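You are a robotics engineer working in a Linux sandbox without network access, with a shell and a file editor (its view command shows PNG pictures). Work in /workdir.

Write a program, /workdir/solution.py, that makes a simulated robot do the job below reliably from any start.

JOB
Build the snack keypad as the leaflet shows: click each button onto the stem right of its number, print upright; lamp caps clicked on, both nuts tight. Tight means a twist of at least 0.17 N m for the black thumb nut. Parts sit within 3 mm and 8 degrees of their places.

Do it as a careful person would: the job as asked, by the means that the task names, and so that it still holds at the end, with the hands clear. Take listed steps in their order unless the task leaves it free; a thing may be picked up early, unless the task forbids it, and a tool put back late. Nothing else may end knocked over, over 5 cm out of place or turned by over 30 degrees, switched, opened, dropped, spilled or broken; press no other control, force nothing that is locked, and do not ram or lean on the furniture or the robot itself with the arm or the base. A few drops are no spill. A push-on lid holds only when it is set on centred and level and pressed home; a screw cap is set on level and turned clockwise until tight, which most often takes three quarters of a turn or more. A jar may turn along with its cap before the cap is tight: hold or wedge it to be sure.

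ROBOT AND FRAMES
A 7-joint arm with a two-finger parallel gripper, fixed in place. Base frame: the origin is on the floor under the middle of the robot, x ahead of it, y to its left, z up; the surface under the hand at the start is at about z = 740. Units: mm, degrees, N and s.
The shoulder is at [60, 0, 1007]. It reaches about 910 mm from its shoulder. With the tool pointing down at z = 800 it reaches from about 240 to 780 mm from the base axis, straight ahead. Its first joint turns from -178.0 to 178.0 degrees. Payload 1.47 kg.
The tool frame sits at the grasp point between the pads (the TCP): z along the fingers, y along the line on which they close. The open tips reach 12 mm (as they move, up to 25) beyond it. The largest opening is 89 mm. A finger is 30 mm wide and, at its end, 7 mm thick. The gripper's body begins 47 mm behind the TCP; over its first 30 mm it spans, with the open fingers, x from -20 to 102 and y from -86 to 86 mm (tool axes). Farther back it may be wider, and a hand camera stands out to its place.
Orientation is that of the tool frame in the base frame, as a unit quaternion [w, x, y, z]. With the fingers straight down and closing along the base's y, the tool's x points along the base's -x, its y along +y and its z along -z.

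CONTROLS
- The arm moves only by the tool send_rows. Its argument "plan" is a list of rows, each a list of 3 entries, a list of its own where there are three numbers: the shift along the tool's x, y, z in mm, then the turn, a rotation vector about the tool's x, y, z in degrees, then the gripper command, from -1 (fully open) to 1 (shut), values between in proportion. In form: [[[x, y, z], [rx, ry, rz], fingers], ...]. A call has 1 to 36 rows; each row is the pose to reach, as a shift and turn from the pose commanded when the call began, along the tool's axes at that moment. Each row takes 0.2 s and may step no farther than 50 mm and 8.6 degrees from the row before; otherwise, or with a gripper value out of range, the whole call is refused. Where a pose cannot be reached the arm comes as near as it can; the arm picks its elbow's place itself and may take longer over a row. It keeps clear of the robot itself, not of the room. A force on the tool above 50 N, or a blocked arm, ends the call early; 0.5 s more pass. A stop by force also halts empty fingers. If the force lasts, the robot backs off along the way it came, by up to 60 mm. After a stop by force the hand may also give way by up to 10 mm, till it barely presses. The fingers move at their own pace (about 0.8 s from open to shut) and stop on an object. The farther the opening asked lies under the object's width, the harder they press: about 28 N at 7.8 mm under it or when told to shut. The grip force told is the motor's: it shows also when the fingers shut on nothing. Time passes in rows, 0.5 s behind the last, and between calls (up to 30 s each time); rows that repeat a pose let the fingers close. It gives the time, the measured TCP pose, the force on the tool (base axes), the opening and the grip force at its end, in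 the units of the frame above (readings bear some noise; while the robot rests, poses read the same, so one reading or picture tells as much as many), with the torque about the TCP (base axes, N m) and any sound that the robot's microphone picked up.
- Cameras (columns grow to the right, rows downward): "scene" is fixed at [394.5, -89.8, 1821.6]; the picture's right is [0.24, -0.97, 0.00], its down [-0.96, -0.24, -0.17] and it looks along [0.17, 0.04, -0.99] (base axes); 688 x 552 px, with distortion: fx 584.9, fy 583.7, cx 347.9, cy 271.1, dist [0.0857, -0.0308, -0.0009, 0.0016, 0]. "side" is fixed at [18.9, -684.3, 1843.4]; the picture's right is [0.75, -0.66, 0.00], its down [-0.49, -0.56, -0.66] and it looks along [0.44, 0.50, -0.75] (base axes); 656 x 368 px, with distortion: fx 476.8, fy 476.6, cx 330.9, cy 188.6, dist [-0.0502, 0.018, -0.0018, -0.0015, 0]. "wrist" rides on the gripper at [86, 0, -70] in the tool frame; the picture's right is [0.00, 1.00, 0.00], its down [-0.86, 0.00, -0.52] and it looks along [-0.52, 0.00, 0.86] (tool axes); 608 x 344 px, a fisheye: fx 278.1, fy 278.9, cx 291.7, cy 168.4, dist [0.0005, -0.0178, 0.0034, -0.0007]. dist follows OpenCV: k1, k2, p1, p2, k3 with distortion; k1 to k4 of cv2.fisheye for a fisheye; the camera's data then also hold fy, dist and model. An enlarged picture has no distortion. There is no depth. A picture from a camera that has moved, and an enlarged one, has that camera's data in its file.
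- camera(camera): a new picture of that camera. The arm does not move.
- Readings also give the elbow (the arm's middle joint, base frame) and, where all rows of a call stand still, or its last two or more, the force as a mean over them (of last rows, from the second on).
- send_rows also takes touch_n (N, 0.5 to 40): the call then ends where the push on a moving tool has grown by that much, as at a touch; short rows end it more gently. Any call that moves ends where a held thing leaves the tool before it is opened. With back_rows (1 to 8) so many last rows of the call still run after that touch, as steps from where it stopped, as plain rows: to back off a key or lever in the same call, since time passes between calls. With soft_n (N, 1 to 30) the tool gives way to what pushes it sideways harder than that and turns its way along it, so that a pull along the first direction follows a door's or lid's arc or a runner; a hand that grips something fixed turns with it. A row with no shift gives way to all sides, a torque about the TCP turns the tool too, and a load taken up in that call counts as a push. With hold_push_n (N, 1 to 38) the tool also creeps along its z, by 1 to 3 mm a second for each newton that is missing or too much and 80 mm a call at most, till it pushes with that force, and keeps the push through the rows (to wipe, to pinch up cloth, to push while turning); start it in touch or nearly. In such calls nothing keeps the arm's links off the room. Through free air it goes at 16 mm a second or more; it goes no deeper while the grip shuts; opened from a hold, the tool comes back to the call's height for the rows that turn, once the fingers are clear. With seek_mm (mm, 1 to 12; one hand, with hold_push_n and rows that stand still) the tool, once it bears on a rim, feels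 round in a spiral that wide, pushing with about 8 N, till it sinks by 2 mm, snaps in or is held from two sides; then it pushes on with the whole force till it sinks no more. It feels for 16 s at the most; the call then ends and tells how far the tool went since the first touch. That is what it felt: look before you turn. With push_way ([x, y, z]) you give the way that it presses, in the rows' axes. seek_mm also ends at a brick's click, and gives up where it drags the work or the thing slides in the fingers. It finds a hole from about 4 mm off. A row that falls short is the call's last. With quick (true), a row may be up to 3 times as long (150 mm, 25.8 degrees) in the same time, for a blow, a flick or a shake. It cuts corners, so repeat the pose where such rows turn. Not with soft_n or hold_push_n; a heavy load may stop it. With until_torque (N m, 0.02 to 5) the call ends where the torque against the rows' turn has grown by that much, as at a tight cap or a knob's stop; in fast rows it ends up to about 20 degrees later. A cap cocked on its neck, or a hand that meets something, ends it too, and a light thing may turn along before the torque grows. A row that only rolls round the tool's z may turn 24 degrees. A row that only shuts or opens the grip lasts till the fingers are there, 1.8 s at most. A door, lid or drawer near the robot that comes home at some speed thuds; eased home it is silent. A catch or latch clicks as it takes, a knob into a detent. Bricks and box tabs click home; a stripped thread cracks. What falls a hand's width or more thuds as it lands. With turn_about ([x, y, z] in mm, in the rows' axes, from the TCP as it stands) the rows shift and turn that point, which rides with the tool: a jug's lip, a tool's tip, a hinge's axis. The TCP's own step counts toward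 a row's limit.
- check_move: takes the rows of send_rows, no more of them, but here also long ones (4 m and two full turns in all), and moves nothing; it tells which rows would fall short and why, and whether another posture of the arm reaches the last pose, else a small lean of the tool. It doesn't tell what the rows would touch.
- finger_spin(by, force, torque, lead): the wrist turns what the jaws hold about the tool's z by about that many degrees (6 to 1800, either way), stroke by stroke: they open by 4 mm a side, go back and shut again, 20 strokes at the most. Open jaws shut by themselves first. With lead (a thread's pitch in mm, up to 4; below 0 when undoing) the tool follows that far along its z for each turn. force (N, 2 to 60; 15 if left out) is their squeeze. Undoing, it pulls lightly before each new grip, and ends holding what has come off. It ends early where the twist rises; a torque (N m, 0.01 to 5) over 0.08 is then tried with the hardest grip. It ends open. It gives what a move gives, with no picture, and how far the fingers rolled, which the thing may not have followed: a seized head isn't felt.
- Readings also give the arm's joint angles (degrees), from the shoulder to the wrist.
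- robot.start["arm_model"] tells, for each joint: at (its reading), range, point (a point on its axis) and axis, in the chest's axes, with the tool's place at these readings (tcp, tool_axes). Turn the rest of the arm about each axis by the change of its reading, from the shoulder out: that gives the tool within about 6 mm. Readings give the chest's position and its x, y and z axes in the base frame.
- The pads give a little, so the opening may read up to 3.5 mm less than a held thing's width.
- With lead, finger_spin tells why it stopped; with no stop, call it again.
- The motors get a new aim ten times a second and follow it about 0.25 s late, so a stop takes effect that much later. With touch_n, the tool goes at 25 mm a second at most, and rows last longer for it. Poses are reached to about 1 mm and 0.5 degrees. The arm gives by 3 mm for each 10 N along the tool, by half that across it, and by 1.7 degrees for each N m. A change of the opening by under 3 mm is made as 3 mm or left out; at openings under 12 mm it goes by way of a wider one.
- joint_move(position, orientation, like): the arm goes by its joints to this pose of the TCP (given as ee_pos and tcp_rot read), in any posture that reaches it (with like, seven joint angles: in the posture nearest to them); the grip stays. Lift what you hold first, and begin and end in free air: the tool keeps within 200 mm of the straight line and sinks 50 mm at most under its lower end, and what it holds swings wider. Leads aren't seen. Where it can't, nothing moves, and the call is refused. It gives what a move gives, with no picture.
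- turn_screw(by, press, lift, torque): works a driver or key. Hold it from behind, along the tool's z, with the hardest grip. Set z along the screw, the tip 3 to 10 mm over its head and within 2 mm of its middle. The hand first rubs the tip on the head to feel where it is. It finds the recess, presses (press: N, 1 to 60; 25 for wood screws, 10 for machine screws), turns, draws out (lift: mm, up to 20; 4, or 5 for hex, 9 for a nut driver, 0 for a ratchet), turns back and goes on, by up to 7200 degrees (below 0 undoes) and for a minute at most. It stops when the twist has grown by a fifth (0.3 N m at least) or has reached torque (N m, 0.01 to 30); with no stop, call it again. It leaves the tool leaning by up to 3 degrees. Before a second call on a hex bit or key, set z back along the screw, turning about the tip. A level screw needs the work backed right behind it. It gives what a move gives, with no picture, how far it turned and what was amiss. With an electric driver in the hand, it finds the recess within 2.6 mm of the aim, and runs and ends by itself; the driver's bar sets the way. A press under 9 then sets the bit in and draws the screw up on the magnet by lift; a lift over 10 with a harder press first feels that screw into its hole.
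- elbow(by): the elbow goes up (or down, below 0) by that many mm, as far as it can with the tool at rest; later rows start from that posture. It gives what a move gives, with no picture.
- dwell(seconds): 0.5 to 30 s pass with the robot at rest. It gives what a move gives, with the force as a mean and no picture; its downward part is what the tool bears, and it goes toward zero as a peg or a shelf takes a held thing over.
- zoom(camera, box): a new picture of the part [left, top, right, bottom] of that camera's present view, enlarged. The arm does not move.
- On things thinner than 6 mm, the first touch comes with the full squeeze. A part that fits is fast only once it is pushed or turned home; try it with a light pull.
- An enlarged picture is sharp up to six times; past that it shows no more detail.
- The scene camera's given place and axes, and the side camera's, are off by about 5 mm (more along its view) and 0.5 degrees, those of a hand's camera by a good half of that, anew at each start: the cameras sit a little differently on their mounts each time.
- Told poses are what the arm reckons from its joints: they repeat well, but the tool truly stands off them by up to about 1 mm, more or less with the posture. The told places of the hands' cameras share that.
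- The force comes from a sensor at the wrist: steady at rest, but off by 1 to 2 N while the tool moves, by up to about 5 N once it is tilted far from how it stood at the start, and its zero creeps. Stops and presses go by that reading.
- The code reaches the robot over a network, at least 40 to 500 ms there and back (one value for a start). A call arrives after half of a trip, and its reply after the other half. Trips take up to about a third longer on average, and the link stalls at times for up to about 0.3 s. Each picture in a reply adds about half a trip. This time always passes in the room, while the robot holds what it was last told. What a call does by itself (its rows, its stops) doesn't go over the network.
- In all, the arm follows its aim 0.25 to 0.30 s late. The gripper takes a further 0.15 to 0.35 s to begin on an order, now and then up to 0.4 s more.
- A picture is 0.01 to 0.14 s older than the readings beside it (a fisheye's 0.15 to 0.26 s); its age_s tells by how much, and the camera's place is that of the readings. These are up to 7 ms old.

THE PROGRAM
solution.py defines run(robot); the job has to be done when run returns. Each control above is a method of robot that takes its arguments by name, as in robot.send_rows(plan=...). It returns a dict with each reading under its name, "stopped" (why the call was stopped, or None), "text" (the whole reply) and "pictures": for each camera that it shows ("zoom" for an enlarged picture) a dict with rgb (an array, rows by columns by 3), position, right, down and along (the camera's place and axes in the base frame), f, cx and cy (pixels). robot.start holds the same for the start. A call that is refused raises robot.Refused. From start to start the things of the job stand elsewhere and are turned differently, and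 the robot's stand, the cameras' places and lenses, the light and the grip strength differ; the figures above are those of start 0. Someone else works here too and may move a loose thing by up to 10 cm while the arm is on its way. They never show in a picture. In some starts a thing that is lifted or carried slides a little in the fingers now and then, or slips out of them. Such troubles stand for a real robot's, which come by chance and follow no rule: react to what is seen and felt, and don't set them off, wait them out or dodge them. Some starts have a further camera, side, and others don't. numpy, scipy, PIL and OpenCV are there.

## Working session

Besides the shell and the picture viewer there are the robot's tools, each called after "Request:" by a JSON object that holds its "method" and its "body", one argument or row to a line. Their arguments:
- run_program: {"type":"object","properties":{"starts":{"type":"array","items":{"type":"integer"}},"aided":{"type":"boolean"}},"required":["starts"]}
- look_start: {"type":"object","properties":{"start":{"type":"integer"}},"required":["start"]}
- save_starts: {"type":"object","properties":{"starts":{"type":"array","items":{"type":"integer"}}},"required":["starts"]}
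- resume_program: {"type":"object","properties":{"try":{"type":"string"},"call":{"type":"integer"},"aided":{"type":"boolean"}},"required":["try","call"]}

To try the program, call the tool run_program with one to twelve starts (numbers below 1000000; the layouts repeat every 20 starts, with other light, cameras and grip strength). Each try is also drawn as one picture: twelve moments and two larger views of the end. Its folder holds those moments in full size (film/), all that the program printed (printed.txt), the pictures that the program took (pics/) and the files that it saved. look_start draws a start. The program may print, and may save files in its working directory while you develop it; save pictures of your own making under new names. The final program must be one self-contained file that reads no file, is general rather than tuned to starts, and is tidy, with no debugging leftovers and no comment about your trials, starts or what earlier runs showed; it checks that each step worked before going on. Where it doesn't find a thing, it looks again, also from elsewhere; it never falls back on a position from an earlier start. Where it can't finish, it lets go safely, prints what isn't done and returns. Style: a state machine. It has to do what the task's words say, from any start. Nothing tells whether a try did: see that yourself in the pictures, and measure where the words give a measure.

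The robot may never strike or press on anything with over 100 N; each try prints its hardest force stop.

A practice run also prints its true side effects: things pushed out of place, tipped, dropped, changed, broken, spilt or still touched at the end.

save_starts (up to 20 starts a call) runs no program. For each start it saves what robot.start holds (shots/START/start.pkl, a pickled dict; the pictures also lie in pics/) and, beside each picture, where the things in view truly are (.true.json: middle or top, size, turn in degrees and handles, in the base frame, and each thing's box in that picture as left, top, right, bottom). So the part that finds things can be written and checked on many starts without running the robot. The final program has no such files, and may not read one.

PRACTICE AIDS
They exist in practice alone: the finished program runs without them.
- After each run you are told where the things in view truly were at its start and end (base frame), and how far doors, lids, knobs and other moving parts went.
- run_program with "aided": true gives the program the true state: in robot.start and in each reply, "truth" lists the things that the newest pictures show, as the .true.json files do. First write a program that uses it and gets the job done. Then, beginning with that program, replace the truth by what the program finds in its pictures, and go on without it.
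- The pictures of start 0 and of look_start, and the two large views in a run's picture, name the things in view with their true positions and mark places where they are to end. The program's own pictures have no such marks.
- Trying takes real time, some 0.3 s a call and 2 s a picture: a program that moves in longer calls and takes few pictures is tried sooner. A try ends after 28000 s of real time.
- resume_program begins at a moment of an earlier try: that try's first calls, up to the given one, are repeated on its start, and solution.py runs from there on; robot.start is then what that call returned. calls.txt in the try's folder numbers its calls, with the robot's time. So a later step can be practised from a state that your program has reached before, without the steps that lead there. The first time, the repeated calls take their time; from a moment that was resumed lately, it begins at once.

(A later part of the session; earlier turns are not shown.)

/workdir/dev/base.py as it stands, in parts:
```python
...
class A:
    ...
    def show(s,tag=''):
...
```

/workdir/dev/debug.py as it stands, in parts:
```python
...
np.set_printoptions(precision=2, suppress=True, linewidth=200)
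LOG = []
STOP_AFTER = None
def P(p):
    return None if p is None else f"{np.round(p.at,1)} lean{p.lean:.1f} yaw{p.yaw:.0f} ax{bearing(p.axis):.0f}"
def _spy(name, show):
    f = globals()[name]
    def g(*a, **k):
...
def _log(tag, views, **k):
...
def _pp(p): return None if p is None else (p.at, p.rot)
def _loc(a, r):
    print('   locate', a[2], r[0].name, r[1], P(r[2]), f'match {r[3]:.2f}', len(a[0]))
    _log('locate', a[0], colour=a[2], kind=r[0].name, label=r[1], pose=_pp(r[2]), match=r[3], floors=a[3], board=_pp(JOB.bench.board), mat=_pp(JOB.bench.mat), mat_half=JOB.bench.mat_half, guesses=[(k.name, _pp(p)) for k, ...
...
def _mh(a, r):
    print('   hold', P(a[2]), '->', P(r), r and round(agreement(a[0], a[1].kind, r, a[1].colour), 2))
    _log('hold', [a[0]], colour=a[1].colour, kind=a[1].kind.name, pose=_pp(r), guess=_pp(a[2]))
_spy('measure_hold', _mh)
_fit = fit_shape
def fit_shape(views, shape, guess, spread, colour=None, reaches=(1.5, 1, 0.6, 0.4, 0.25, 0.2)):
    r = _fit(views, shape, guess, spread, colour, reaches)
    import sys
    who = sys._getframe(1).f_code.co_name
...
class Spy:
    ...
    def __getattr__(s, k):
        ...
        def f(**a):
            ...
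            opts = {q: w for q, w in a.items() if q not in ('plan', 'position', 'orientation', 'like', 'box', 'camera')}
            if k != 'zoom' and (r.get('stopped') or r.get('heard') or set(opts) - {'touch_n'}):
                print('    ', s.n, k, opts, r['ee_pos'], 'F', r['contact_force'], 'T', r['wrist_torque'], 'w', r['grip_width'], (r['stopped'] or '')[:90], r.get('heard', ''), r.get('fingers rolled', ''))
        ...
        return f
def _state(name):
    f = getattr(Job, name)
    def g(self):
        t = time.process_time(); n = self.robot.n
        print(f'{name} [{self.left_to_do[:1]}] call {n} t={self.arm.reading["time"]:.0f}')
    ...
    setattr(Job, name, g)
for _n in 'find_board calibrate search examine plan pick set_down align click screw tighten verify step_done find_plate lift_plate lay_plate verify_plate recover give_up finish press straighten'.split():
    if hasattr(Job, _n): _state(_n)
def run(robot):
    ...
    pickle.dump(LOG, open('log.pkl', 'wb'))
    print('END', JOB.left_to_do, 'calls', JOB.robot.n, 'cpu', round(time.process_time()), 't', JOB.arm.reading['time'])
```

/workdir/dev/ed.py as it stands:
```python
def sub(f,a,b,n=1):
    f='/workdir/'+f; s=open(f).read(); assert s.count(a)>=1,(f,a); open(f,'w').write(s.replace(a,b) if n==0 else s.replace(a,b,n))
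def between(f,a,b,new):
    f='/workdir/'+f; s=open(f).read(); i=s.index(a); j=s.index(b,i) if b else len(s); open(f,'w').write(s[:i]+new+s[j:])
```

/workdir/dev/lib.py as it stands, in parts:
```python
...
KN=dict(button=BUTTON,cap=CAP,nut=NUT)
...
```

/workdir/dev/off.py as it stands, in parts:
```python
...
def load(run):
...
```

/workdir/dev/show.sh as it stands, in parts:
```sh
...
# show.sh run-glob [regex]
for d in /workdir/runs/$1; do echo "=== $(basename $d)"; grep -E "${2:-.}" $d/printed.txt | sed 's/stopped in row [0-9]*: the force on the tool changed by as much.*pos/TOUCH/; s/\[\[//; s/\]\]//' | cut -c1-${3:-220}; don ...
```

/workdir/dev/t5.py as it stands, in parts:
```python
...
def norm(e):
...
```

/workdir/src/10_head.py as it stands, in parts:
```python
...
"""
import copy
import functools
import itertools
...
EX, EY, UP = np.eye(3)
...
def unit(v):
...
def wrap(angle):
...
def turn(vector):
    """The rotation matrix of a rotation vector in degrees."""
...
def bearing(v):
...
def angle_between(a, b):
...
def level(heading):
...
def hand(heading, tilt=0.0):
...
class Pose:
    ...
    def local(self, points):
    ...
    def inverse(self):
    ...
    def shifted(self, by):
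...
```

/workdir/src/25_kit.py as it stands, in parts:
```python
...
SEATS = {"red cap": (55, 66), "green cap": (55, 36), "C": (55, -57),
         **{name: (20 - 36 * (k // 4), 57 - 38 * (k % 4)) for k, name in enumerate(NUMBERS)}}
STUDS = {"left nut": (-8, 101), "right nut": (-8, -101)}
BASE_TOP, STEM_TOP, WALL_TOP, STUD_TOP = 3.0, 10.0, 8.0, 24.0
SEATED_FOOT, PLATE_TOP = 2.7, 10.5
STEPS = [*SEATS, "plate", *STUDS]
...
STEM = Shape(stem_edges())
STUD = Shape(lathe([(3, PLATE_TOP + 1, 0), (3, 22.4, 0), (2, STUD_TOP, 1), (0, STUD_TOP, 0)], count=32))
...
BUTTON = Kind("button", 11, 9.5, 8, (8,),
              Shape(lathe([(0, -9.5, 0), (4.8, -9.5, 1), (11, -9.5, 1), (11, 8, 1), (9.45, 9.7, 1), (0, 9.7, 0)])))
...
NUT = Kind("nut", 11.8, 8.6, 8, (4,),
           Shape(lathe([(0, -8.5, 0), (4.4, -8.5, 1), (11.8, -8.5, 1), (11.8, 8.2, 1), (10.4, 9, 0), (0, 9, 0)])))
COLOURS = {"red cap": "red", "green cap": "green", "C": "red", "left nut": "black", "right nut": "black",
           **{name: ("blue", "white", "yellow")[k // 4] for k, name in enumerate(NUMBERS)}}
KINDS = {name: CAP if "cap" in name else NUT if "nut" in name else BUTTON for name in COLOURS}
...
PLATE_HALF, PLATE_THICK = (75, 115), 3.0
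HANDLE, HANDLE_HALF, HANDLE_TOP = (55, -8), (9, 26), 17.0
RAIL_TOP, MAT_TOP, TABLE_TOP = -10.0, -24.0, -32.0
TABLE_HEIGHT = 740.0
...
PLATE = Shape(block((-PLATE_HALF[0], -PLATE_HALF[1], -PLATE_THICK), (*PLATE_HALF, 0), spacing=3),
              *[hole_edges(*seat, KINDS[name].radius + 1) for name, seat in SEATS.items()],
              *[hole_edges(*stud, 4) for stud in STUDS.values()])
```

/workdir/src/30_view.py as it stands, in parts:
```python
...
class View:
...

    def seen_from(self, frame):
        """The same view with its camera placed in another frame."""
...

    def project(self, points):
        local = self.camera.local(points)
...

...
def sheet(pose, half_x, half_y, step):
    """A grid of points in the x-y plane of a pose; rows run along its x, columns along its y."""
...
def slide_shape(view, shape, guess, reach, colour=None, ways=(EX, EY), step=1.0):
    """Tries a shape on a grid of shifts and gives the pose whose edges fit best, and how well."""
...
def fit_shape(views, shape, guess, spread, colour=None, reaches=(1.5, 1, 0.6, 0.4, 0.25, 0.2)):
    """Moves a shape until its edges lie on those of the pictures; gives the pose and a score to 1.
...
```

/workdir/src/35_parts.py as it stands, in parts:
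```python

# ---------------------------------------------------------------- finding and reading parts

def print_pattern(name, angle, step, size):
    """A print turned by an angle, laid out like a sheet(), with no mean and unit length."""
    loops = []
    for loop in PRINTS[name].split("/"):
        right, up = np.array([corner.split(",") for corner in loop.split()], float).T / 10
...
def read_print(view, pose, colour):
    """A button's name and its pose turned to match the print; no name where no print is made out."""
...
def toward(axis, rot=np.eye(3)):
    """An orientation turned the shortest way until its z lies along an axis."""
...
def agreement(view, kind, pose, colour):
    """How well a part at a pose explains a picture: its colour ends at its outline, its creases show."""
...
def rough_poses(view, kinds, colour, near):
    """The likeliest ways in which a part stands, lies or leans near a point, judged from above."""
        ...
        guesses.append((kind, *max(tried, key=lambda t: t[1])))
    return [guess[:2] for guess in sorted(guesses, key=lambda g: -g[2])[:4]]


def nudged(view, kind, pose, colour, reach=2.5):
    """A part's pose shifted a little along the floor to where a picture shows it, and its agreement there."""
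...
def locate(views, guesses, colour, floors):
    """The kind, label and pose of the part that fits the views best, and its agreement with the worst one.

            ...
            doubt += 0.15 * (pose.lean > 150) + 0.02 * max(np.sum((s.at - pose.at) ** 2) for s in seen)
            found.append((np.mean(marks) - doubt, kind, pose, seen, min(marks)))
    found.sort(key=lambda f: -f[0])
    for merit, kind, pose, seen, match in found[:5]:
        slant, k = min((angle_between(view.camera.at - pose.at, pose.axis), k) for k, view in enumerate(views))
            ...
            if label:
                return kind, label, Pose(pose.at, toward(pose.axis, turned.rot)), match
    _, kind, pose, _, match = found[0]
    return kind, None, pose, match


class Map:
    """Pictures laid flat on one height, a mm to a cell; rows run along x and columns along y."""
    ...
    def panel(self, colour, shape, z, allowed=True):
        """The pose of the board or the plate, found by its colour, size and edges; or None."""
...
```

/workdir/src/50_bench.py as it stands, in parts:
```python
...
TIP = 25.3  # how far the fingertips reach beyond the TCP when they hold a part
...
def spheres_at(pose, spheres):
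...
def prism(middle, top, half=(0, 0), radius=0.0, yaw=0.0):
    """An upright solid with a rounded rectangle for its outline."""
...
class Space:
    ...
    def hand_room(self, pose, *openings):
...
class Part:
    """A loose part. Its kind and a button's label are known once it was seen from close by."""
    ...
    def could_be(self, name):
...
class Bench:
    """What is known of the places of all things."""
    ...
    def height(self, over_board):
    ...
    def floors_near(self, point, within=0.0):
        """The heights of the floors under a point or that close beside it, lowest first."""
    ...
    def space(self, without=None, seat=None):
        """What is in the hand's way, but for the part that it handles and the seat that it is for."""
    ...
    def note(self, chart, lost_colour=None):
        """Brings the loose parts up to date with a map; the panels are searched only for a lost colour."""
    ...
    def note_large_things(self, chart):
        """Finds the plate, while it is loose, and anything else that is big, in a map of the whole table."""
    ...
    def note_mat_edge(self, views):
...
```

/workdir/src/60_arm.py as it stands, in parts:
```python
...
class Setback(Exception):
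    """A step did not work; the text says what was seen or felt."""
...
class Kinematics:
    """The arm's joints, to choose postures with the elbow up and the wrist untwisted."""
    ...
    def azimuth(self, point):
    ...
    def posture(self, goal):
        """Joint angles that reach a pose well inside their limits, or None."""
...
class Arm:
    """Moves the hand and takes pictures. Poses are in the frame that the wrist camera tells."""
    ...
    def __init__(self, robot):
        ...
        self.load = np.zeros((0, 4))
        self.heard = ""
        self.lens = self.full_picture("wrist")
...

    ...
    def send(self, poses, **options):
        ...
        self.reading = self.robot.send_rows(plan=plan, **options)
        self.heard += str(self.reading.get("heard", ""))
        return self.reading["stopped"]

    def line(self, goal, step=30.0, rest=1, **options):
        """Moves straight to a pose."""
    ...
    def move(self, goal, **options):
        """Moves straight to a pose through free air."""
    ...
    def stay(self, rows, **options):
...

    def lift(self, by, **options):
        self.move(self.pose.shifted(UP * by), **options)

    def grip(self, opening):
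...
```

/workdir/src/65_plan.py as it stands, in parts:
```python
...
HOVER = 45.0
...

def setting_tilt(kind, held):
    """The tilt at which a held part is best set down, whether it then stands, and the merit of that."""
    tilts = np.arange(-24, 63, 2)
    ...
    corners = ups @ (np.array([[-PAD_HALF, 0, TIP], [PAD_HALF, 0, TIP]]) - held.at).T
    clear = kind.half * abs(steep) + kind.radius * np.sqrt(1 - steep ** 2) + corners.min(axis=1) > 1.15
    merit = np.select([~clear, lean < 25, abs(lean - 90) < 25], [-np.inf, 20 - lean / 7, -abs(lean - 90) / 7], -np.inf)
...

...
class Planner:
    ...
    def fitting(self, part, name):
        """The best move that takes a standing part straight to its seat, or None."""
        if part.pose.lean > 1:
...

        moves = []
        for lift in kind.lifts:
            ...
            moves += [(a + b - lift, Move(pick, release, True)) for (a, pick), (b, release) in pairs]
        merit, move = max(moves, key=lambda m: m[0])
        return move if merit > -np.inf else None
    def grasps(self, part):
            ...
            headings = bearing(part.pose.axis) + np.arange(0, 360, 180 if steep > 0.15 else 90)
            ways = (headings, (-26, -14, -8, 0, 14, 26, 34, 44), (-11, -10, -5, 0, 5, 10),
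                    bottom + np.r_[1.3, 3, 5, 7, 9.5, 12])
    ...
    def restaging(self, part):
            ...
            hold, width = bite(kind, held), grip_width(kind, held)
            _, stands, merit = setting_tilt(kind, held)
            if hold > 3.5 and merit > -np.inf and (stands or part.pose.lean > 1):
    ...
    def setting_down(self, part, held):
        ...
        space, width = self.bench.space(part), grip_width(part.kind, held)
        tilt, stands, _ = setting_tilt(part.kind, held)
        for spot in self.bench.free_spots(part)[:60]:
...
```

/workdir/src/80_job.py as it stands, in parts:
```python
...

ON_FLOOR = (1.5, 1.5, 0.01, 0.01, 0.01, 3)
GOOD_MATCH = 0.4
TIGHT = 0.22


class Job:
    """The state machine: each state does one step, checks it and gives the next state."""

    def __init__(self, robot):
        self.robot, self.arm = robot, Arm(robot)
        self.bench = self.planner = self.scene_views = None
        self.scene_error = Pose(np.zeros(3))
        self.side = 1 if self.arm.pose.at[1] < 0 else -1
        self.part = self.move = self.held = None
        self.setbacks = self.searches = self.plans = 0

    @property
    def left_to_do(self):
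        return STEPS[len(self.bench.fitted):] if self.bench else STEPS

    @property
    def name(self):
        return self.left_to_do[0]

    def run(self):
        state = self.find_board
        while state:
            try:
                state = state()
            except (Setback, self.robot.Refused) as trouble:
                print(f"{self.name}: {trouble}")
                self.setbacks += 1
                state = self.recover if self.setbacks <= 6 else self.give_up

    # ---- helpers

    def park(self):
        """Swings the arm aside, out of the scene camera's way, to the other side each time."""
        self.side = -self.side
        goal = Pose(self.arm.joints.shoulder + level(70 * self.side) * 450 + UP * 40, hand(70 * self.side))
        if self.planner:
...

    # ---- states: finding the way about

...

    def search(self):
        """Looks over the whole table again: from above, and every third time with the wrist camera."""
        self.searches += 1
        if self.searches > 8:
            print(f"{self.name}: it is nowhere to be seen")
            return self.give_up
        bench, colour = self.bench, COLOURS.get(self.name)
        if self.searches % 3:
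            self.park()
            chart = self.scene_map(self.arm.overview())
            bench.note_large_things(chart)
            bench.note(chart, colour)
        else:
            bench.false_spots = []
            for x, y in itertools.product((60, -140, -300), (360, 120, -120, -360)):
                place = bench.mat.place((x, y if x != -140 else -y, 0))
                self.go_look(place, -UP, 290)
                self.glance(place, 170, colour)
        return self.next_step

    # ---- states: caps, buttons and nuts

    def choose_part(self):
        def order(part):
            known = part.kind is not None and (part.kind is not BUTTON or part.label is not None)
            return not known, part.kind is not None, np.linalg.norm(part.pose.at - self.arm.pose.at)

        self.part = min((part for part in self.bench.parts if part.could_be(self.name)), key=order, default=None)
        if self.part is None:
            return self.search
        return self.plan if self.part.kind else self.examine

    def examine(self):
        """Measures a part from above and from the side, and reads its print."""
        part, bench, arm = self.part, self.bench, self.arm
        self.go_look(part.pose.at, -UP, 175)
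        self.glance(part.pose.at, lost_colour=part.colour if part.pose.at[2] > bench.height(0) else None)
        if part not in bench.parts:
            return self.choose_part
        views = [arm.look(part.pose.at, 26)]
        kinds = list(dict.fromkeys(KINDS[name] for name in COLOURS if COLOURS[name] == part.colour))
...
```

```bash
cd /workdir
python3 - <<'EOF'
import sys; sys.path.insert(0,'dev')
from ed import *
sub('src/35_parts.py','''    return [guess[:2] for guess in sorted(guesses, key=lambda g: -g[2])[:4]]''',
'''    return [guess[:2] for guess in sorted(guesses, key=lambda g: 0.05 * (10 < g[1].lean < 80) - g[2])[:4]]''')
sub('src/35_parts.py','''and its agreement with the worst one.''','''and its agreement with each.''')
sub('src/35_parts.py','kind, pose, seen, min(marks)))','kind, pose, seen, marks))')
sub('src/35_parts.py','for merit, kind, pose, seen, match in found[:5]','for merit, kind, pose, seen, marks in found[:5]')
sub('src/35_parts.py','turned.rot)), match','turned.rot)), marks')
sub('src/35_parts.py','''    _, kind, pose, _, match = found[0]
    return kind, None, pose, match

''','''    _, kind, pose, _, marks = found[0]
    return kind, None, pose, marks


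def measure_hold(view, part, expected):
    """The pose of a part that is held upright, or None if it has slid or tipped in the fingers."""
    kind, colour = part.kind, part.colour
    seen, match = nudged(view, kind, expected, colour, 1.5)
    tipped, _ = fit_shape([view], kind.shape, seen, (1, 1, 0.01, 4, 4, 0.01), colour)
    slid = np.linalg.norm(seen.at - expected.at) > 1.5 or angle_between(tipped.axis, expected.axis) > 3.5
    if match < GOOD_MATCH or slid:
        return None
    label, seen = read_print(view, seen, colour) if kind is BUTTON else (None, seen)
    return seen if label == part.label else None

''')
sub('src/35_parts.py','''reading parts

''','''reading parts

GOOD_MATCH = 0.4


''')
between('src/30_view.py','    def seen_from(','    def project(','')
sub('src/10_head.py','import copy\n','import contextlib\n')

# planner
sub('src/65_plan.py','''def setting_tilt(kind, held):
    """The tilt at which a held part is best set down, whether it then stands, and the merit of that."""''','''def setting_tilt(kind, held, margin):
    """The tilt at which a held part is best set down, whether it then stands, and the merit of that.

    The fingers stay so many mm over the floor.
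    """''')
sub('src/65_plan.py','corners.min(axis=1) > 1.15','corners.min(axis=1) > margin')
sub('src/65_plan.py','''            _, stands, merit = setting_tilt(kind, held)''','''            _, stands, merit = max((setting_tilt(kind, held, margin) for margin in (2.4, 1.15)),
                                   key=lambda s: s[2] > -np.inf)''')
sub('src/65_plan.py','tilt, stands, _ = setting_tilt(part.kind, held)','tilt, stands, _ = setting_tilt(part.kind, held, 0.8)')
sub('src/65_plan.py','(-11, -10, -5, 0, 5, 10)','(-11, -10, -8, -5, 0, 5, 10)')
between('src/65_plan.py','        moves = []','        merit, move = max','''        moves, seat = [], self.bench.seat(name)
        outward, tilt = self.joints.azimuth(seat.at), 0
        while kind is not NUT and tilt < 20 and self.joints.posture(
                hand_over(seat.at + level(outward) * 6, outward, tilt, 0, seat.at[2] + HOVER)) is None:
            tilt += 10
        for lift in kind.lifts:
            holds = [hand_over(np.zeros(3), heading, tilt, -0.4 * tilt, lift - kind.half)
                     for heading in range(0, 360, 6)]
            picks = rated([part.pose @ hold for hold in holds], self.bench.space(part), width + PICK_SLACK)
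            releases = rated([seat @ hold for hold in holds], self.bench.space(part, name), width + RELEASE_SLACK)
            pairs = zip(picks, releases) if kind is BUTTON else itertools.product(picks, releases)
            moves += [(a + b - lift, Move(pick, release, True)) for (a, pick), (b, release) in pairs]
''')
sub('src/65_plan.py','''"""The best move that takes a standing part straight to its seat, or None."""''','''"""The best move that takes a standing part to its seat, or None. The hand tilts to reach a far seat."""''')
sub('src/60_arm.py','''    def lift(self, by''','''    def press(self, force, rows=8):
        """Pushes straight down with a force and gives way sideways."""
        self.stay(rows, hold_push_n=force, soft_n=1 + force / 16, push_way=(-UP @ self.pose.rot).tolist())

    def lift(self, by''')
EOF
python3 - <<'EOF'
s=open('/workdir/src/80_job.py').read()
head=s[:s.index('ON_FLOOR')]
mid=s[s.index('    # ---- states: finding the way about'):s.index('    def search(self)')]
open('/workdir/src/80_job.py','w').write(head+'''ON_FLOOR = (1.5, 1.5, 0.01, 0.01, 0.01, 3)
TIGHT = 0.25
MOST_TRIES = 9


class Job:
    """The state machine: each state does one step, checks it and gives the next state."""

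    def __init__(self, robot):
        self.robot, self.arm = robot, Arm(robot)
        self.bench = self.planner = self.scene_views = None
        self.scene_error = Pose(np.zeros(3))
        self.side = 1 if self.arm.pose.at[1] < 0 else -1
        self.part = self.move = self.held = None
        self.setbacks = self.searches = self.plans = 0

    @property
    def left_to_do(self):
        return STEPS[len(self.bench.fitted):] if self.bench else STEPS

    @property
    def name(self):
        return self.left_to_do[0]

    def run(self):
        state = self.find_board
        while state:
            try:
                state = state()
            except (Setback, self.robot.Refused) as trouble:
                print(f"{self.name}: {trouble}")
                self.setbacks += 1
                state = self.recover if self.setbacks <= MOST_TRIES else self.give_up

    # ---- helpers

    def park(self):
        """Swings the arm aside, out of the scene camera's way, to the other side each time."""
        self.side = -self.side
        goal = Pose(self.arm.joints.shoulder + level(70 * self.side) * 450 + UP * 40, hand(70 * self.side))
        if self.planner:
            self.planner.travel(goal)
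        else:
            self.arm.swing(goal, self.arm.joints.posture(goal))

    def scene_map(self, views):
        for view in views:
            view.camera = self.scene_error @ view.camera
        return Map(views, (600, 0, TABLE_HEIGHT + 18), 400, 750)

    def go_look(self, point, sight, distance):
        self.planner.travel(self.planner.viewpoint(point, sight, distance))

    def glance(self, point, half=100, lost_colour=None):
        """Notes the loose parts round a point in a wide wrist picture."""
        middle = (*point[:2], self.bench.height(MAT_TOP + 10))
        self.bench.note(Map([self.arm.look(point, half)], middle, half * 1.3, half * 1.3), lost_colour)

    def take(self, pose, grasp, width, load, deeper=0.0):
        """Goes down from the hover and closes the fingers on a thing."""
        self.arm.line(grasp.shifted(-UP * deeper), step=5, touch_n=4)
        if self.arm.pose.at[2] - grasp.at[2] > 1.5:
            raise Setback("the fingers met something on the way down")
        self.arm.grip(0)
        if abs(self.arm.width - width) > 2:
            raise Setback(f"the fingers closed to {self.arm.width} mm instead of {width} mm")
        self.held = self.arm.pose.inverse() @ pose
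        self.held.at[1] = (grasp.inverse() @ pose).at[1]
        self.arm.load = spheres_at(self.held, load)

    @property
    def holding(self):
        return self.held is not None and self.arm.width > 10

    def check_hold(self):
        if not self.holding:
            raise Setback("it slipped out of the fingers")

    def let_go(self, slack):
        """Eases off, opens the fingers a little and rises."""
        self.arm.ease_off()
        self.arm.grip(min(self.arm.width + slack, Arm.WIDEST))
        self.held, self.arm.load = None, np.zeros((0, 4))
        self.arm.lift(HOVER, step=10, rest=3)

    def come_down(self, goal):
        """Goes down to a pose in stages, as each one takes out some of the error of the last."""
        for rise in (7, 3, 0):
            if self.arm.line(goal.shifted(UP * rise), step=5, touch_n=4):
                raise Setback("it met something on the way down")
        self.check_hold()

    def over_release(self):
        """How far the hand is over the pose at which the held thing is home."""
        return self.arm.pose.at[2] - self.move.release.at[2]

'''+mid+'''    def search(self):
        """Looks over the whole table again: from above, and every third time with the wrist camera."""
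        self.searches += 1
        if self.searches > MOST_TRIES:
            print(f"{self.name}: it is nowhere to be seen")
            return self.give_up
        bench, colour = self.bench, COLOURS.get(self.name)
        if self.searches % 3:
            self.park()
            chart = self.scene_map(self.arm.overview())
            bench.note_large_things(chart)
            bench.note(chart, colour)
            return self.next_step
        bench.false_spots = []
        for x, y in itertools.product((60, -110, -260), (360, 120, -120, -360)):
            place = bench.mat.place((x, y if x != -110 else -y, 0))
            with contextlib.suppress(Setback):
                self.go_look(place, -UP, 260)
                self.glance(place, 160, colour)
        return self.next_step

    # ---- states: caps, buttons and nuts

    def choose_part(self):
        def order(part):
            known = part.kind is not None and (part.kind is not BUTTON or part.label is not None)
            return not known, part.kind is not None, np.linalg.norm(part.pose.at - self.arm.pose.at)

        self.part = min((part for part in self.bench.parts if part.could_be(self.name)), key=order, default=None)
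        if self.part is None:
            return self.search
        return self.plan if self.part.kind else self.examine

    def examine(self):
        """Measures a part from above and from the side, and reads its print."""
        part, bench, arm = self.part, self.bench, self.arm
        self.go_look(part.pose.at, -UP, 175)
        self.glance(part.pose.at, lost_colour=part.colour if part.pose.at[2] > bench.height(0) else None)
        if part not in bench.parts:
            return self.choose_part
        views = [arm.look(part.pose.at, 26)]
        kinds = list(dict.fromkeys(KINDS[name] for name in COLOURS if COLOURS[name] == part.colour))
        guesses = rough_poses(views[0], kinds, part.colour, part.pose.at)
        pose = guesses[0][1]
        outward = (pose.at - arm.joints.shoulder) * [1, 1, 0]
        open_side = outward if np.linalg.norm(outward) < 600 else -outward
        for side in (pose.axis, -pose.axis) if pose.lean > 45 else (open_side,):
            self.go_look(pose.at, -unit(level(bearing(side)) + UP * 1.1), 160)
            views.append(arm.look(pose.at, 26))
        kind, label, pose, marks = locate(views, guesses, part.colour, bench.floors_near(pose.at, 14))
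        if min(marks) < GOOD_MATCH:
            bench.parts.remove(part)
            if max(marks) < GOOD_MATCH:
                bench.false_spots.append(part.pose.at)
            return self.choose_part
        if bench.floors_near(pose.at, 30)[:2] != bench.floors_near(pose.at, -30)[:2]:
            bench.note_mat_edge(views)
        part.kind, part.label, part.pose = kind, label, pose
        return self.choose_part

    def plan(self):
        """Chooses how to take the part; where there is no room, it deals with a neighbour first."""
        part, self.plans = self.part, self.plans + 1
        if self.plans > 2 * MOST_TRIES:
            print(f"{self.name}: it could not be brought to its seat")
            return self.give_up
        ready = part.kind is not BUTTON or part.label == self.name
        self.move = ready and self.planner.fitting(part, self.name)
        if self.move:
            return self.pick
        near = sorted((other for other in self.bench.parts if np.linalg.norm(other.pose.at - part.pose.at) < 50),
                      key=lambda other: np.linalg.norm(other.pose.at - part.pose.at))
        for self.part in near:
            if self.part.kind is None:
                return self.examine
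            self.move = self.planner.restaging(self.part)
            if self.move:
                return self.pick
        part.kind = part.label = None
        raise Setback("there is no way to take it")

    def pick(self):
        part, arm = self.part, self.arm
        held = self.move.pick.inverse() @ part.pose
        width = grip_width(part.kind, held)
        arm.grip(width + PICK_SLACK)
        self.planner.travel(self.move.pick.shifted(UP * HOVER))
        self.glance(part.pose.at, 70)
        seen, match = nudged(arm.look(part.pose.at, 26), part.kind, part.pose, part.colour)
        if part not in self.bench.parts or match < GOOD_MATCH or np.linalg.norm(seen.at - part.pose.at) > 2.8:
            raise Setback("a part is no longer where it was")
        part.pose, grasp = seen, seen @ held.inverse()
        if self.bench.space(part).hand_room(grasp, width + PICK_SLACK) < 0.3:
            return self.choose_part
        self.take(seen, grasp, width, PART_LOAD, deeper=0.8 * (seen.lean > 1))
        self.bench.parts.remove(part)
        arm.lift(HOVER, step=10)
        self.check_hold()
        return self.align if self.move.fits else self.set_down

    def set_down(self):
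        """Leaves the held part on a free spot."""
        part, arm = self.part, self.arm
        for _ in range(3):
            release = self.planner.setting_down(part, self.held)
            if release is None:
                break
            self.planner.travel(release.shifted(UP * HOVER))
            self.check_hold()
            place = release.place(self.held.at)
            self.glance(place, 70)
            if self.bench.space().hand_room(release, arm.width + PICK_SLACK) > 5:
                if not arm.line(release.shifted(UP * 3), step=5, touch_n=4):
                    arm.line(release.shifted(-UP * 4), step=1.5, touch_n=1.5)
                self.check_hold()
                self.let_go(PICK_SLACK)
                self.bench.parts.append(Part(part.colour, Pose(place)))
                return self.choose_part
        raise Setback("there is no free spot to set it down")

    def align(self):
        """Measures the held part and its stem or stud in one picture, and works out where the hand must go."""
        arm, part, name, seat = self.arm, self.part, self.name, self.bench.seat(self.name)
        self.planner.travel(self.move.release.shifted(UP * HOVER))
        self.check_hold()
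        view = arm.look(arm.pose.place(self.held.at + UP * 8), 30)
        seen = measure_hold(view, part, arm.pose @ self.held)
        if seen is None:
            return self.set_down
        self.held = arm.pose.inverse() @ seen
        post = self.bench.board @ Pose(np.array([*{**SEATS, **STUDS}[name], 0.0]))
        found, _ = fit_shape([view], STUD if name in STUDS else STEM, post, (0.7, 0.7, 0.01, 0.01, 0.01, 0.01),
                             reaches=(0.8, 0.5, 0.3, 0.2))
        rot = seat.rot if part.kind is BUTTON else toward(UP, seen.rot)
        release = self.move.release = Pose(seat.at + found.at - post.at, rot) @ self.held.inverse()
        if self.bench.space(seat=name).hand_room(release, arm.width + RELEASE_SLACK) < 0.2:
            return self.set_down
        return self.screw if part.kind is NUT else self.click

    def find_post(self, height, depth):
        """Lowers the held part over its stem or stud, whose top is so far over the seat, and lets it centre."""
        self.come_down(self.move.release.shifted(UP * (height + 2)))
        self.arm.line(self.move.release.shifted(-UP * 2), step=2, touch_n=2)
        for _ in range(2):
            self.arm.press(4, rows=10)
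            self.check_hold()
            if self.over_release() < height - depth:
                return
        raise Setback("it did not go onto its post")

    def push_home(self, *forces):
        """Pushes harder and harder until the part is heard to click, and tells whether it did."""
        for force in forces:
            if not self.arm.clicked:
                self.arm.press(force)
        return self.arm.clicked

    def click(self):
        self.arm.clicked = False
        self.find_post(STEM_TOP - SEATED_FOOT, 3.5)
        clicked = self.push_home(14, 20)
        self.let_go(RELEASE_SLACK)
        return self.verify if clicked else self.press_on_top

    def press_on_top(self):
        """Presses a part that is on its stem, but has not clicked, with the shut fingertips."""
        arm, seat = self.arm, self.bench.seat(self.name)
        top = hand_over(seat.at, self.move.release.yaw, 180 - self.move.release.lean, 0, 0)
        top = top.shifted(seat.place(UP * self.part.kind.half) - top.place([-12 * (top.lean < 176), 0, TIP]))
        arm.grip(0)
        arm.line(top.shifted(UP * 10), step=10, touch_n=4)
        arm.line(top.shifted(-UP * 2), step=2, touch_n=3)
        clicked = self.push_home(20, 32)
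        arm.lift(HOVER - 10, step=10, rest=3)
        arm.grip(2 * self.part.kind.radius + RELEASE_SLACK)
        return self.verify if clicked else self.pull_off

    def pull_off(self):
        """Takes a part that is not right off its stem again."""
        kind = self.part.kind
        self.take(self.bench.seat(self.name), self.move.release, 2 * kind.radius, PART_LOAD)
        self.arm.line(self.arm.pose.shifted(UP * 20), step=2)
        self.check_hold()
        self.arm.lift(HOVER - 20)
        return self.set_down

    def screw(self):
        """Sets the nut on its stud and spins it down until the twist has reached TIGHT."""
        arm = self.arm
        self.find_post(STUD_TOP - PLATE_TOP, 2.5)
        self.held, arm.load = None, np.zeros((0, 4))
        tight = any(arm.spin(900, TIGHT) for _ in range(6))
        arm.lift(HOVER, step=10, rest=3)
        if not tight:
            raise Setback("it did not come tight")
        return self.verify

    def verify(self):
        """Checks in a picture that the part sits down on its seat, with its print upright."""
        kind, colour, seat = self.part.kind, self.part.colour, self.bench.seat(self.name)
        view = self.arm.look(seat.at, 26)
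        seen, _ = slide_shape(view, kind.shape, seat, 5, colour, (UP, self.arm.pose.rot[:, 1] / 4), 0.5)
        seen, _ = fit_shape([view], kind.shape, seen, (0.4, 0.4, 2, 1, 1, 0.01), colour)
        label, seen = read_print(view, seen, colour) if kind is BUTTON else (None, seen)
        self.report = seat.local(seen.at), agreement(view, kind, seen, colour), label, wrap(seen.yaw - seat.yaw)
        if agreement(view, kind, seen, colour) < GOOD_MATCH:
            raise Setback("it is not seen on its seat")
        if abs(seen.at[2] - seat.at[2]) > 2.5 or (label and abs(wrap(seen.yaw - seat.yaw)) > 6):
            return self.pull_off
        return self.step_done

    def step_done(self):
        self.bench.fitted.append(self.name)
        self.part = None
        self.setbacks = self.searches = self.plans = 0
        return self.next_step

    # ---- states: the plate

    def plate_views(self, plate):
        return [self.arm.look(plate.place((10, y, 0)), 65) for y in (60, -60)]

    def find_plate(self):
        bench, arm = self.bench, self.arm
        if bench.plate is None:
            return self.search
        self.go_look(bench.plate.at, -UP, 260)
        views = [arm.look(bench.plate.at, 170)]
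        plate = Map(views, bench.plate.at, 200, 200).panel("white", PLATE, bench.plate.at[2])
        if plate is None:
            return self.search
        self.go_look(plate.at, unit(plate.rot[:, 0] * 0.7 - UP), 230)
        views.append(arm.look(plate.at, 125))
        bench.plate, match = fit_shape(views, PLATE, plate, (2, 2, 4, 3, 3, 2))
        return self.lift_plate

    def lift_plate(self):
        bench, arm = self.bench, self.arm
        rot = hand(0, 20)
        hold = Pose(np.array([*HANDLE, 6.5]) - rot @ [-3, 0, TIP], rot)
        arm.grip(2 * HANDLE_HALF[1] + 12)
        self.planner.travel((bench.plate @ hold).shifted(UP * HOVER))
        seen, match = fit_shape(self.plate_views(bench.plate), PLATE, bench.plate, ON_FLOOR)
        if match < 0.3 or np.linalg.norm(seen.at - bench.plate.at) > 2.5:
            raise Setback("it is no longer where it was")
        outline = sheet(Pose(-UP), *PLATE_HALF, 19).reshape(-1, 3)
        self.take(seen, seen @ hold, 2 * HANDLE_HALF[1], np.column_stack([outline, np.full(len(outline), 2)]))
        bench.rails, bench.plate = [prism(seen.at, bench.height(RAIL_TOP), PLATE_HALF, yaw=seen.yaw)], None
        arm.lift(HOVER + 20, step=6)
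        self.check_hold()
        return self.lay_plate

    def lay_plate(self):
        bench, arm, seat = self.bench, self.arm, self.bench.seat("plate")
        self.planner.travel((seat @ self.held.inverse()).shifted(UP * 30))
        self.check_hold()
        views = self.plate_views(arm.pose @ self.held)
        seen, match = fit_shape(views, PLATE, arm.pose @ self.held, (2, 2, 2, 1, 3, 1), reaches=(3, 2, 1, 0.6, 0.4, 0.25))
        self.held = arm.pose.inverse() @ seen
        release = seat @ self.held.inverse()
        self.move = Move(arm.pose, release, True)
        self.come_down(release.shifted(UP * (STUD_TOP - PLATE_TOP + PLATE_THICK + 2)))
        arm.line(release.shifted(-UP * 3), step=2, touch_n=3)
        if self.over_release() > 2:
            arm.press(3, rows=20)
        if self.over_release() > 2:
            raise Setback("it did not go down over the buttons")
        self.let_go(4)
        return self.verify_plate

    def verify_plate(self):
        bench, seat = self.bench, self.bench.seat("plate")
        bench.plate, match = fit_shape(self.plate_views(seat), PLATE, seat, (1, 1, 3, 2, 2, 1))
        self.report = seat.local(bench.plate.at), match, bench.plate.lean
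        return self.step_done

    # ---- states: trouble and the end

    def recover(self):
        """Gets the hand clear and takes the step up again from what is then seen."""
        arm = self.arm
        if self.bench is None:
            return self.find_board
        if self.scene_views:
            return self.calibrate
        if self.holding:
            arm.line(arm.pose.shifted(UP * 25), step=10)
            if self.name == "plate":
                return self.lay_plate
            return self.align if self.move.fits and self.setbacks % 2 else self.set_down
        dropped = self.held is not None
        self.let_go(6)
        if self.part in self.bench.parts:
            self.part.kind = self.part.label = None
        return self.search if dropped else self.next_step

    def give_up(self):
        """Lowers what the hand holds until it rests, lets go and says what is left."""
        with contextlib.suppress(Setback, self.robot.Refused):
            if self.holding:
                self.arm.line(self.arm.pose.shifted(-UP * 250), step=10, touch_n=3)
            self.let_go(8)
        print("Not done:", ", ".join(self.left_to_do))
        return None

    def finish(self):
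        self.arm.line(self.planner.raised(self.arm.pose, 100))
        print("The keypad is built.")
        return None


def run(robot):
    Job(robot).run()
''')
import sys; sys.path.insert(0,'dev')
from ed import *
sub('src/80_job.py','TIGHT = 0.25\n','PART_LOAD = np.array([[0, 0, 0, 14.0]])\nTIGHT = 0.25\n')
sub('src/60_arm.py','self.heard = ""','self.clicked = False')
sub('src/60_arm.py','''        self.heard += str(self.reading.get("heard", ""))''','''        self.clicked |= any(sound in str(self.reading.get("heard")) for sound in ("snap", "click"))''')
sub('src/60_arm.py','''    def lift(self, by''','''    def ease_off(self):
        """Takes the push off what the hand bears on."""
        if self.reading["contact_force"][2] > 6:
            self.press(2, rows=5)

    def spin(self, by, torque):
        """Turns a nut with the fingers, and tells whether the twist has reached the torque."""
        self.reading = self.robot.finger_spin(by=by, force=20, torque=torque, lead=float(np.sign(by)))
        self.opening = self.width
        return "torque asked" in (self.reading["stopped"] or "")

    def lift(self, by''')
# debug: to file
sub('dev/debug.py','LOG = []\n','''LOG = []
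_out = open('dbg.txt', 'w'); _print = print
def print(*a, **k):
    if len(a) == 1 and not a[0].startswith(' ') and 'call' not in a[0] and (': ' in a[0] or 'built' in a[0]): _print(a[0][:110]); a = ('!! ' + a[0],)
    _print(*a, file=_out, flush=True)
''')
sub('dev/debug.py',"f'match {r[3]:.2f}', len(a[0]))","np.array(r[3]))")
sub('dev/debug.py',"print('   hold', P(a[2]), '->', P(r), r and round(agreement(a[0], a[1].kind, r, a[1].colour), 2))",
"s, m = nudged(a[0], a[1].kind, a[2], a[1].colour, 1.5); print('   hold', 'OK' if r else 'BAD', s.at - a[2].at, 'tip %.1f' % angle_between(_fit([a[0]], a[1].kind.shape, s, (1, 1, 0.01, 4, 4, 0.01), a[1].colour)[0].axis, a[2].axis), 'm %.2f' % m, r and 'dyaw %.1f' % wrap(r.yaw - a[2].yaw))")
sub('dev/debug.py',"_spy('measure_hold', _mh)","""_spy('measure_hold', _mh)
def _nu(a, r):
    if __import__('sys')._getframe(2).f_code.co_name == 'pick':
        print('   seen', r[0].at - a[2].at, 'm %.2f' % r[1]); _log('pick', [a[0]], colour=a[3], kind=a[1].name, pose=_pp(r[0]), guess=_pp(a[2]))
_spy('nudged', _nu)""")
sub('dev/debug.py',"if k != 'zoom' and (r.get('stopped') or r.get('heard') or set(opts) - {'touch_n'}):","opts.pop('push_way', 0)\n            if k != 'zoom' and (r.get('stopped') or r.get('heard') or set(opts) - {'touch_n'} or STATE[0] in ('click', 'screw', 'lay_plate', 'press_on_top', 'pull_off')):")
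sub('dev/debug.py',"def _state(name):","STATE = ['']\ndef _state(name):")
sub('dev/debug.py',"        t = time.process_time(); n","        STATE[0] = name; t = time.process_time(); n")
sub('dev/debug.py',"press straighten","press_on_top pull_off unscrew")
sub('dev/debug.py',"    print('END', JOB.left_to_do, 'calls'","    _print('END', JOB.left_to_do[:1], 'calls'")
sub('dev/show.sh','printed.txt','dbg.txt')
EOF
bash dev/build.sh dev/debug.py
cat > dev/t17.py <<'EOF'
import sys; sys.path.insert(0,'dev')
from lib import *
# offline planning on the surveyed benches
class FA:
    def __init__(s): s.joints=Kinematics(pickle.load(open('/workdir/shots/0/start.pkl','rb'))); s.pose=Pose(np.array([500,0,900.]),hand(0))
arm=FA()
for run in sorted(glob.glob('runs/018*')):
    L=[e for e in pickle.load(open(run+'/log.pkl','rb')) if e['tag']=='locate']; e=L[-1]
    b=Bench(Pose(*e['board']),Pose(*e['mat']),e['mat_half']); b.plate=Pose(b.board.place((45,285,-7)))
    b.parts=[Part(e['colour'],Pose(*e['pose']),KN[e['kind']],e['label']) for e in L]
    pl=Planner(arm,b); print(run); out=[]
    for name in STEPS:
        if name=='plate': b.rails=[prism(b.plate.at,762,PLATE_HALF)]; b.plate=b.seat('plate'); b.fitted.append(name); continue
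        p=next(p for p in b.parts if p.could_be(name)); m=pl.fitting(p,name)
        if not m:
            m=pl.restaging(p)
            if m is None: out.append(name+':NONE')
            else:
                h=m.pick.inverse()@p.pose; out.append(f"{name}:lean{p.pose.lean:.0f} t{180-m.pick.lean:.0f}>{180-m.release.lean:.0f} held{np.round(h.at[[0,2]],0)} ->{(m.release@h).lean:.0f}")
        b.parts.remove(p); b.fitted.append(name)
    print('   ',' | '.join(out))
b=Bench(Pose(np.array([710,30,772.])),Pose(np.array([730,35,748.])),np.array([160,440.])); pl=Planner(arm,b)
for name in ('red cap','green cap','C','1','4'):
    p=Part(COLOURS[name],Pose(np.array([520,170,750.]),turn(UP*130)),KINDS[name]); b.parts=[p]; m=pl.fitting(p,name); b.fitted.append(name)
    print(name,m and (round(m.release.lean),round(m.release.yaw),bite(p.kind,m.pick.inverse()@p.pose)))
EOF
python3 dev/t17.py
```

```text
1727 solution.py
runs/018_start103
    red cap:lean90 t8>62 held[-8. 22.] ->20 | green cap:lean90 t8>62 held[-8. 22.] ->20 | 2:lean0 t24>24 held[-10.  22.] ->0 | 3:lean90 t14>62 held[-11.  22.] ->14 | 4:lean0 t0>0 held[-5. 20.] ->0 | 8:lean0 t14>14 held[-10.  21.] ->0 | 10:lean0 t14>14 held[-10.  21.] ->0
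runs/018_start104
    red cap:lean90 t0>0 held[10. 19.] ->90 | green cap:lean90 t0>0 held[-5. 19.] ->90 | C:lean90 t14>62 held[-11.  22.] ->14 | 2:lean0 t14>14 held[-10.  21.] ->0
runs/018_start105
    red cap:lean90 t8>62 held[-8. 22.] ->20 | green cap:lean90 t8>62 held[-8. 22.] ->20 | 2:lean0 t14>14 held[-10.  21.] ->0 | 3:lean26 t0>24 held[10. 21.] ->2 | 5:lean90 t14>62 held[-11.  22.] ->14 | right nut:lean0 t14>14 held[-10.  22.] ->0
runs/018_start108
    red cap:lean90 t0>0 held[ 5. 19.] ->90 | green cap:lean90 t0>0 held[ 0. 19.] ->90 | right nut:lean28 t14>14 held[10. 21.] ->0
runs/018_start112
    red cap:lean90 t8>62 held[-8. 22.] ->20 | green cap:lean90 t8>62 held[-8. 22.] ->20 | left nut:lean90 t14>62 held[-11.  21.] ->14
runs/018_start117
    red cap:lean90 t8>62 held[-8. 22.] ->20 | green cap:lean90 t8>62 held[-8. 22.] ->20 | 2:lean0 t24>24 held[-10.  22.] ->0 | 8:lean0 t14>14 held[-10.  21.] ->0 | 10:lean0 t14>14 held[-10.  21.] ->0 | left nut:lean0 t24>24 held[-10.  22.] ->0
red cap (170, 6, 4.622168250974386)
green cap (170, -54, 4.622168250974386)
C (170, -6, 5.0455625125661)
1 (180, 0, 7.000000000000046)
4 (180, -30, 7.000000000000046)
```

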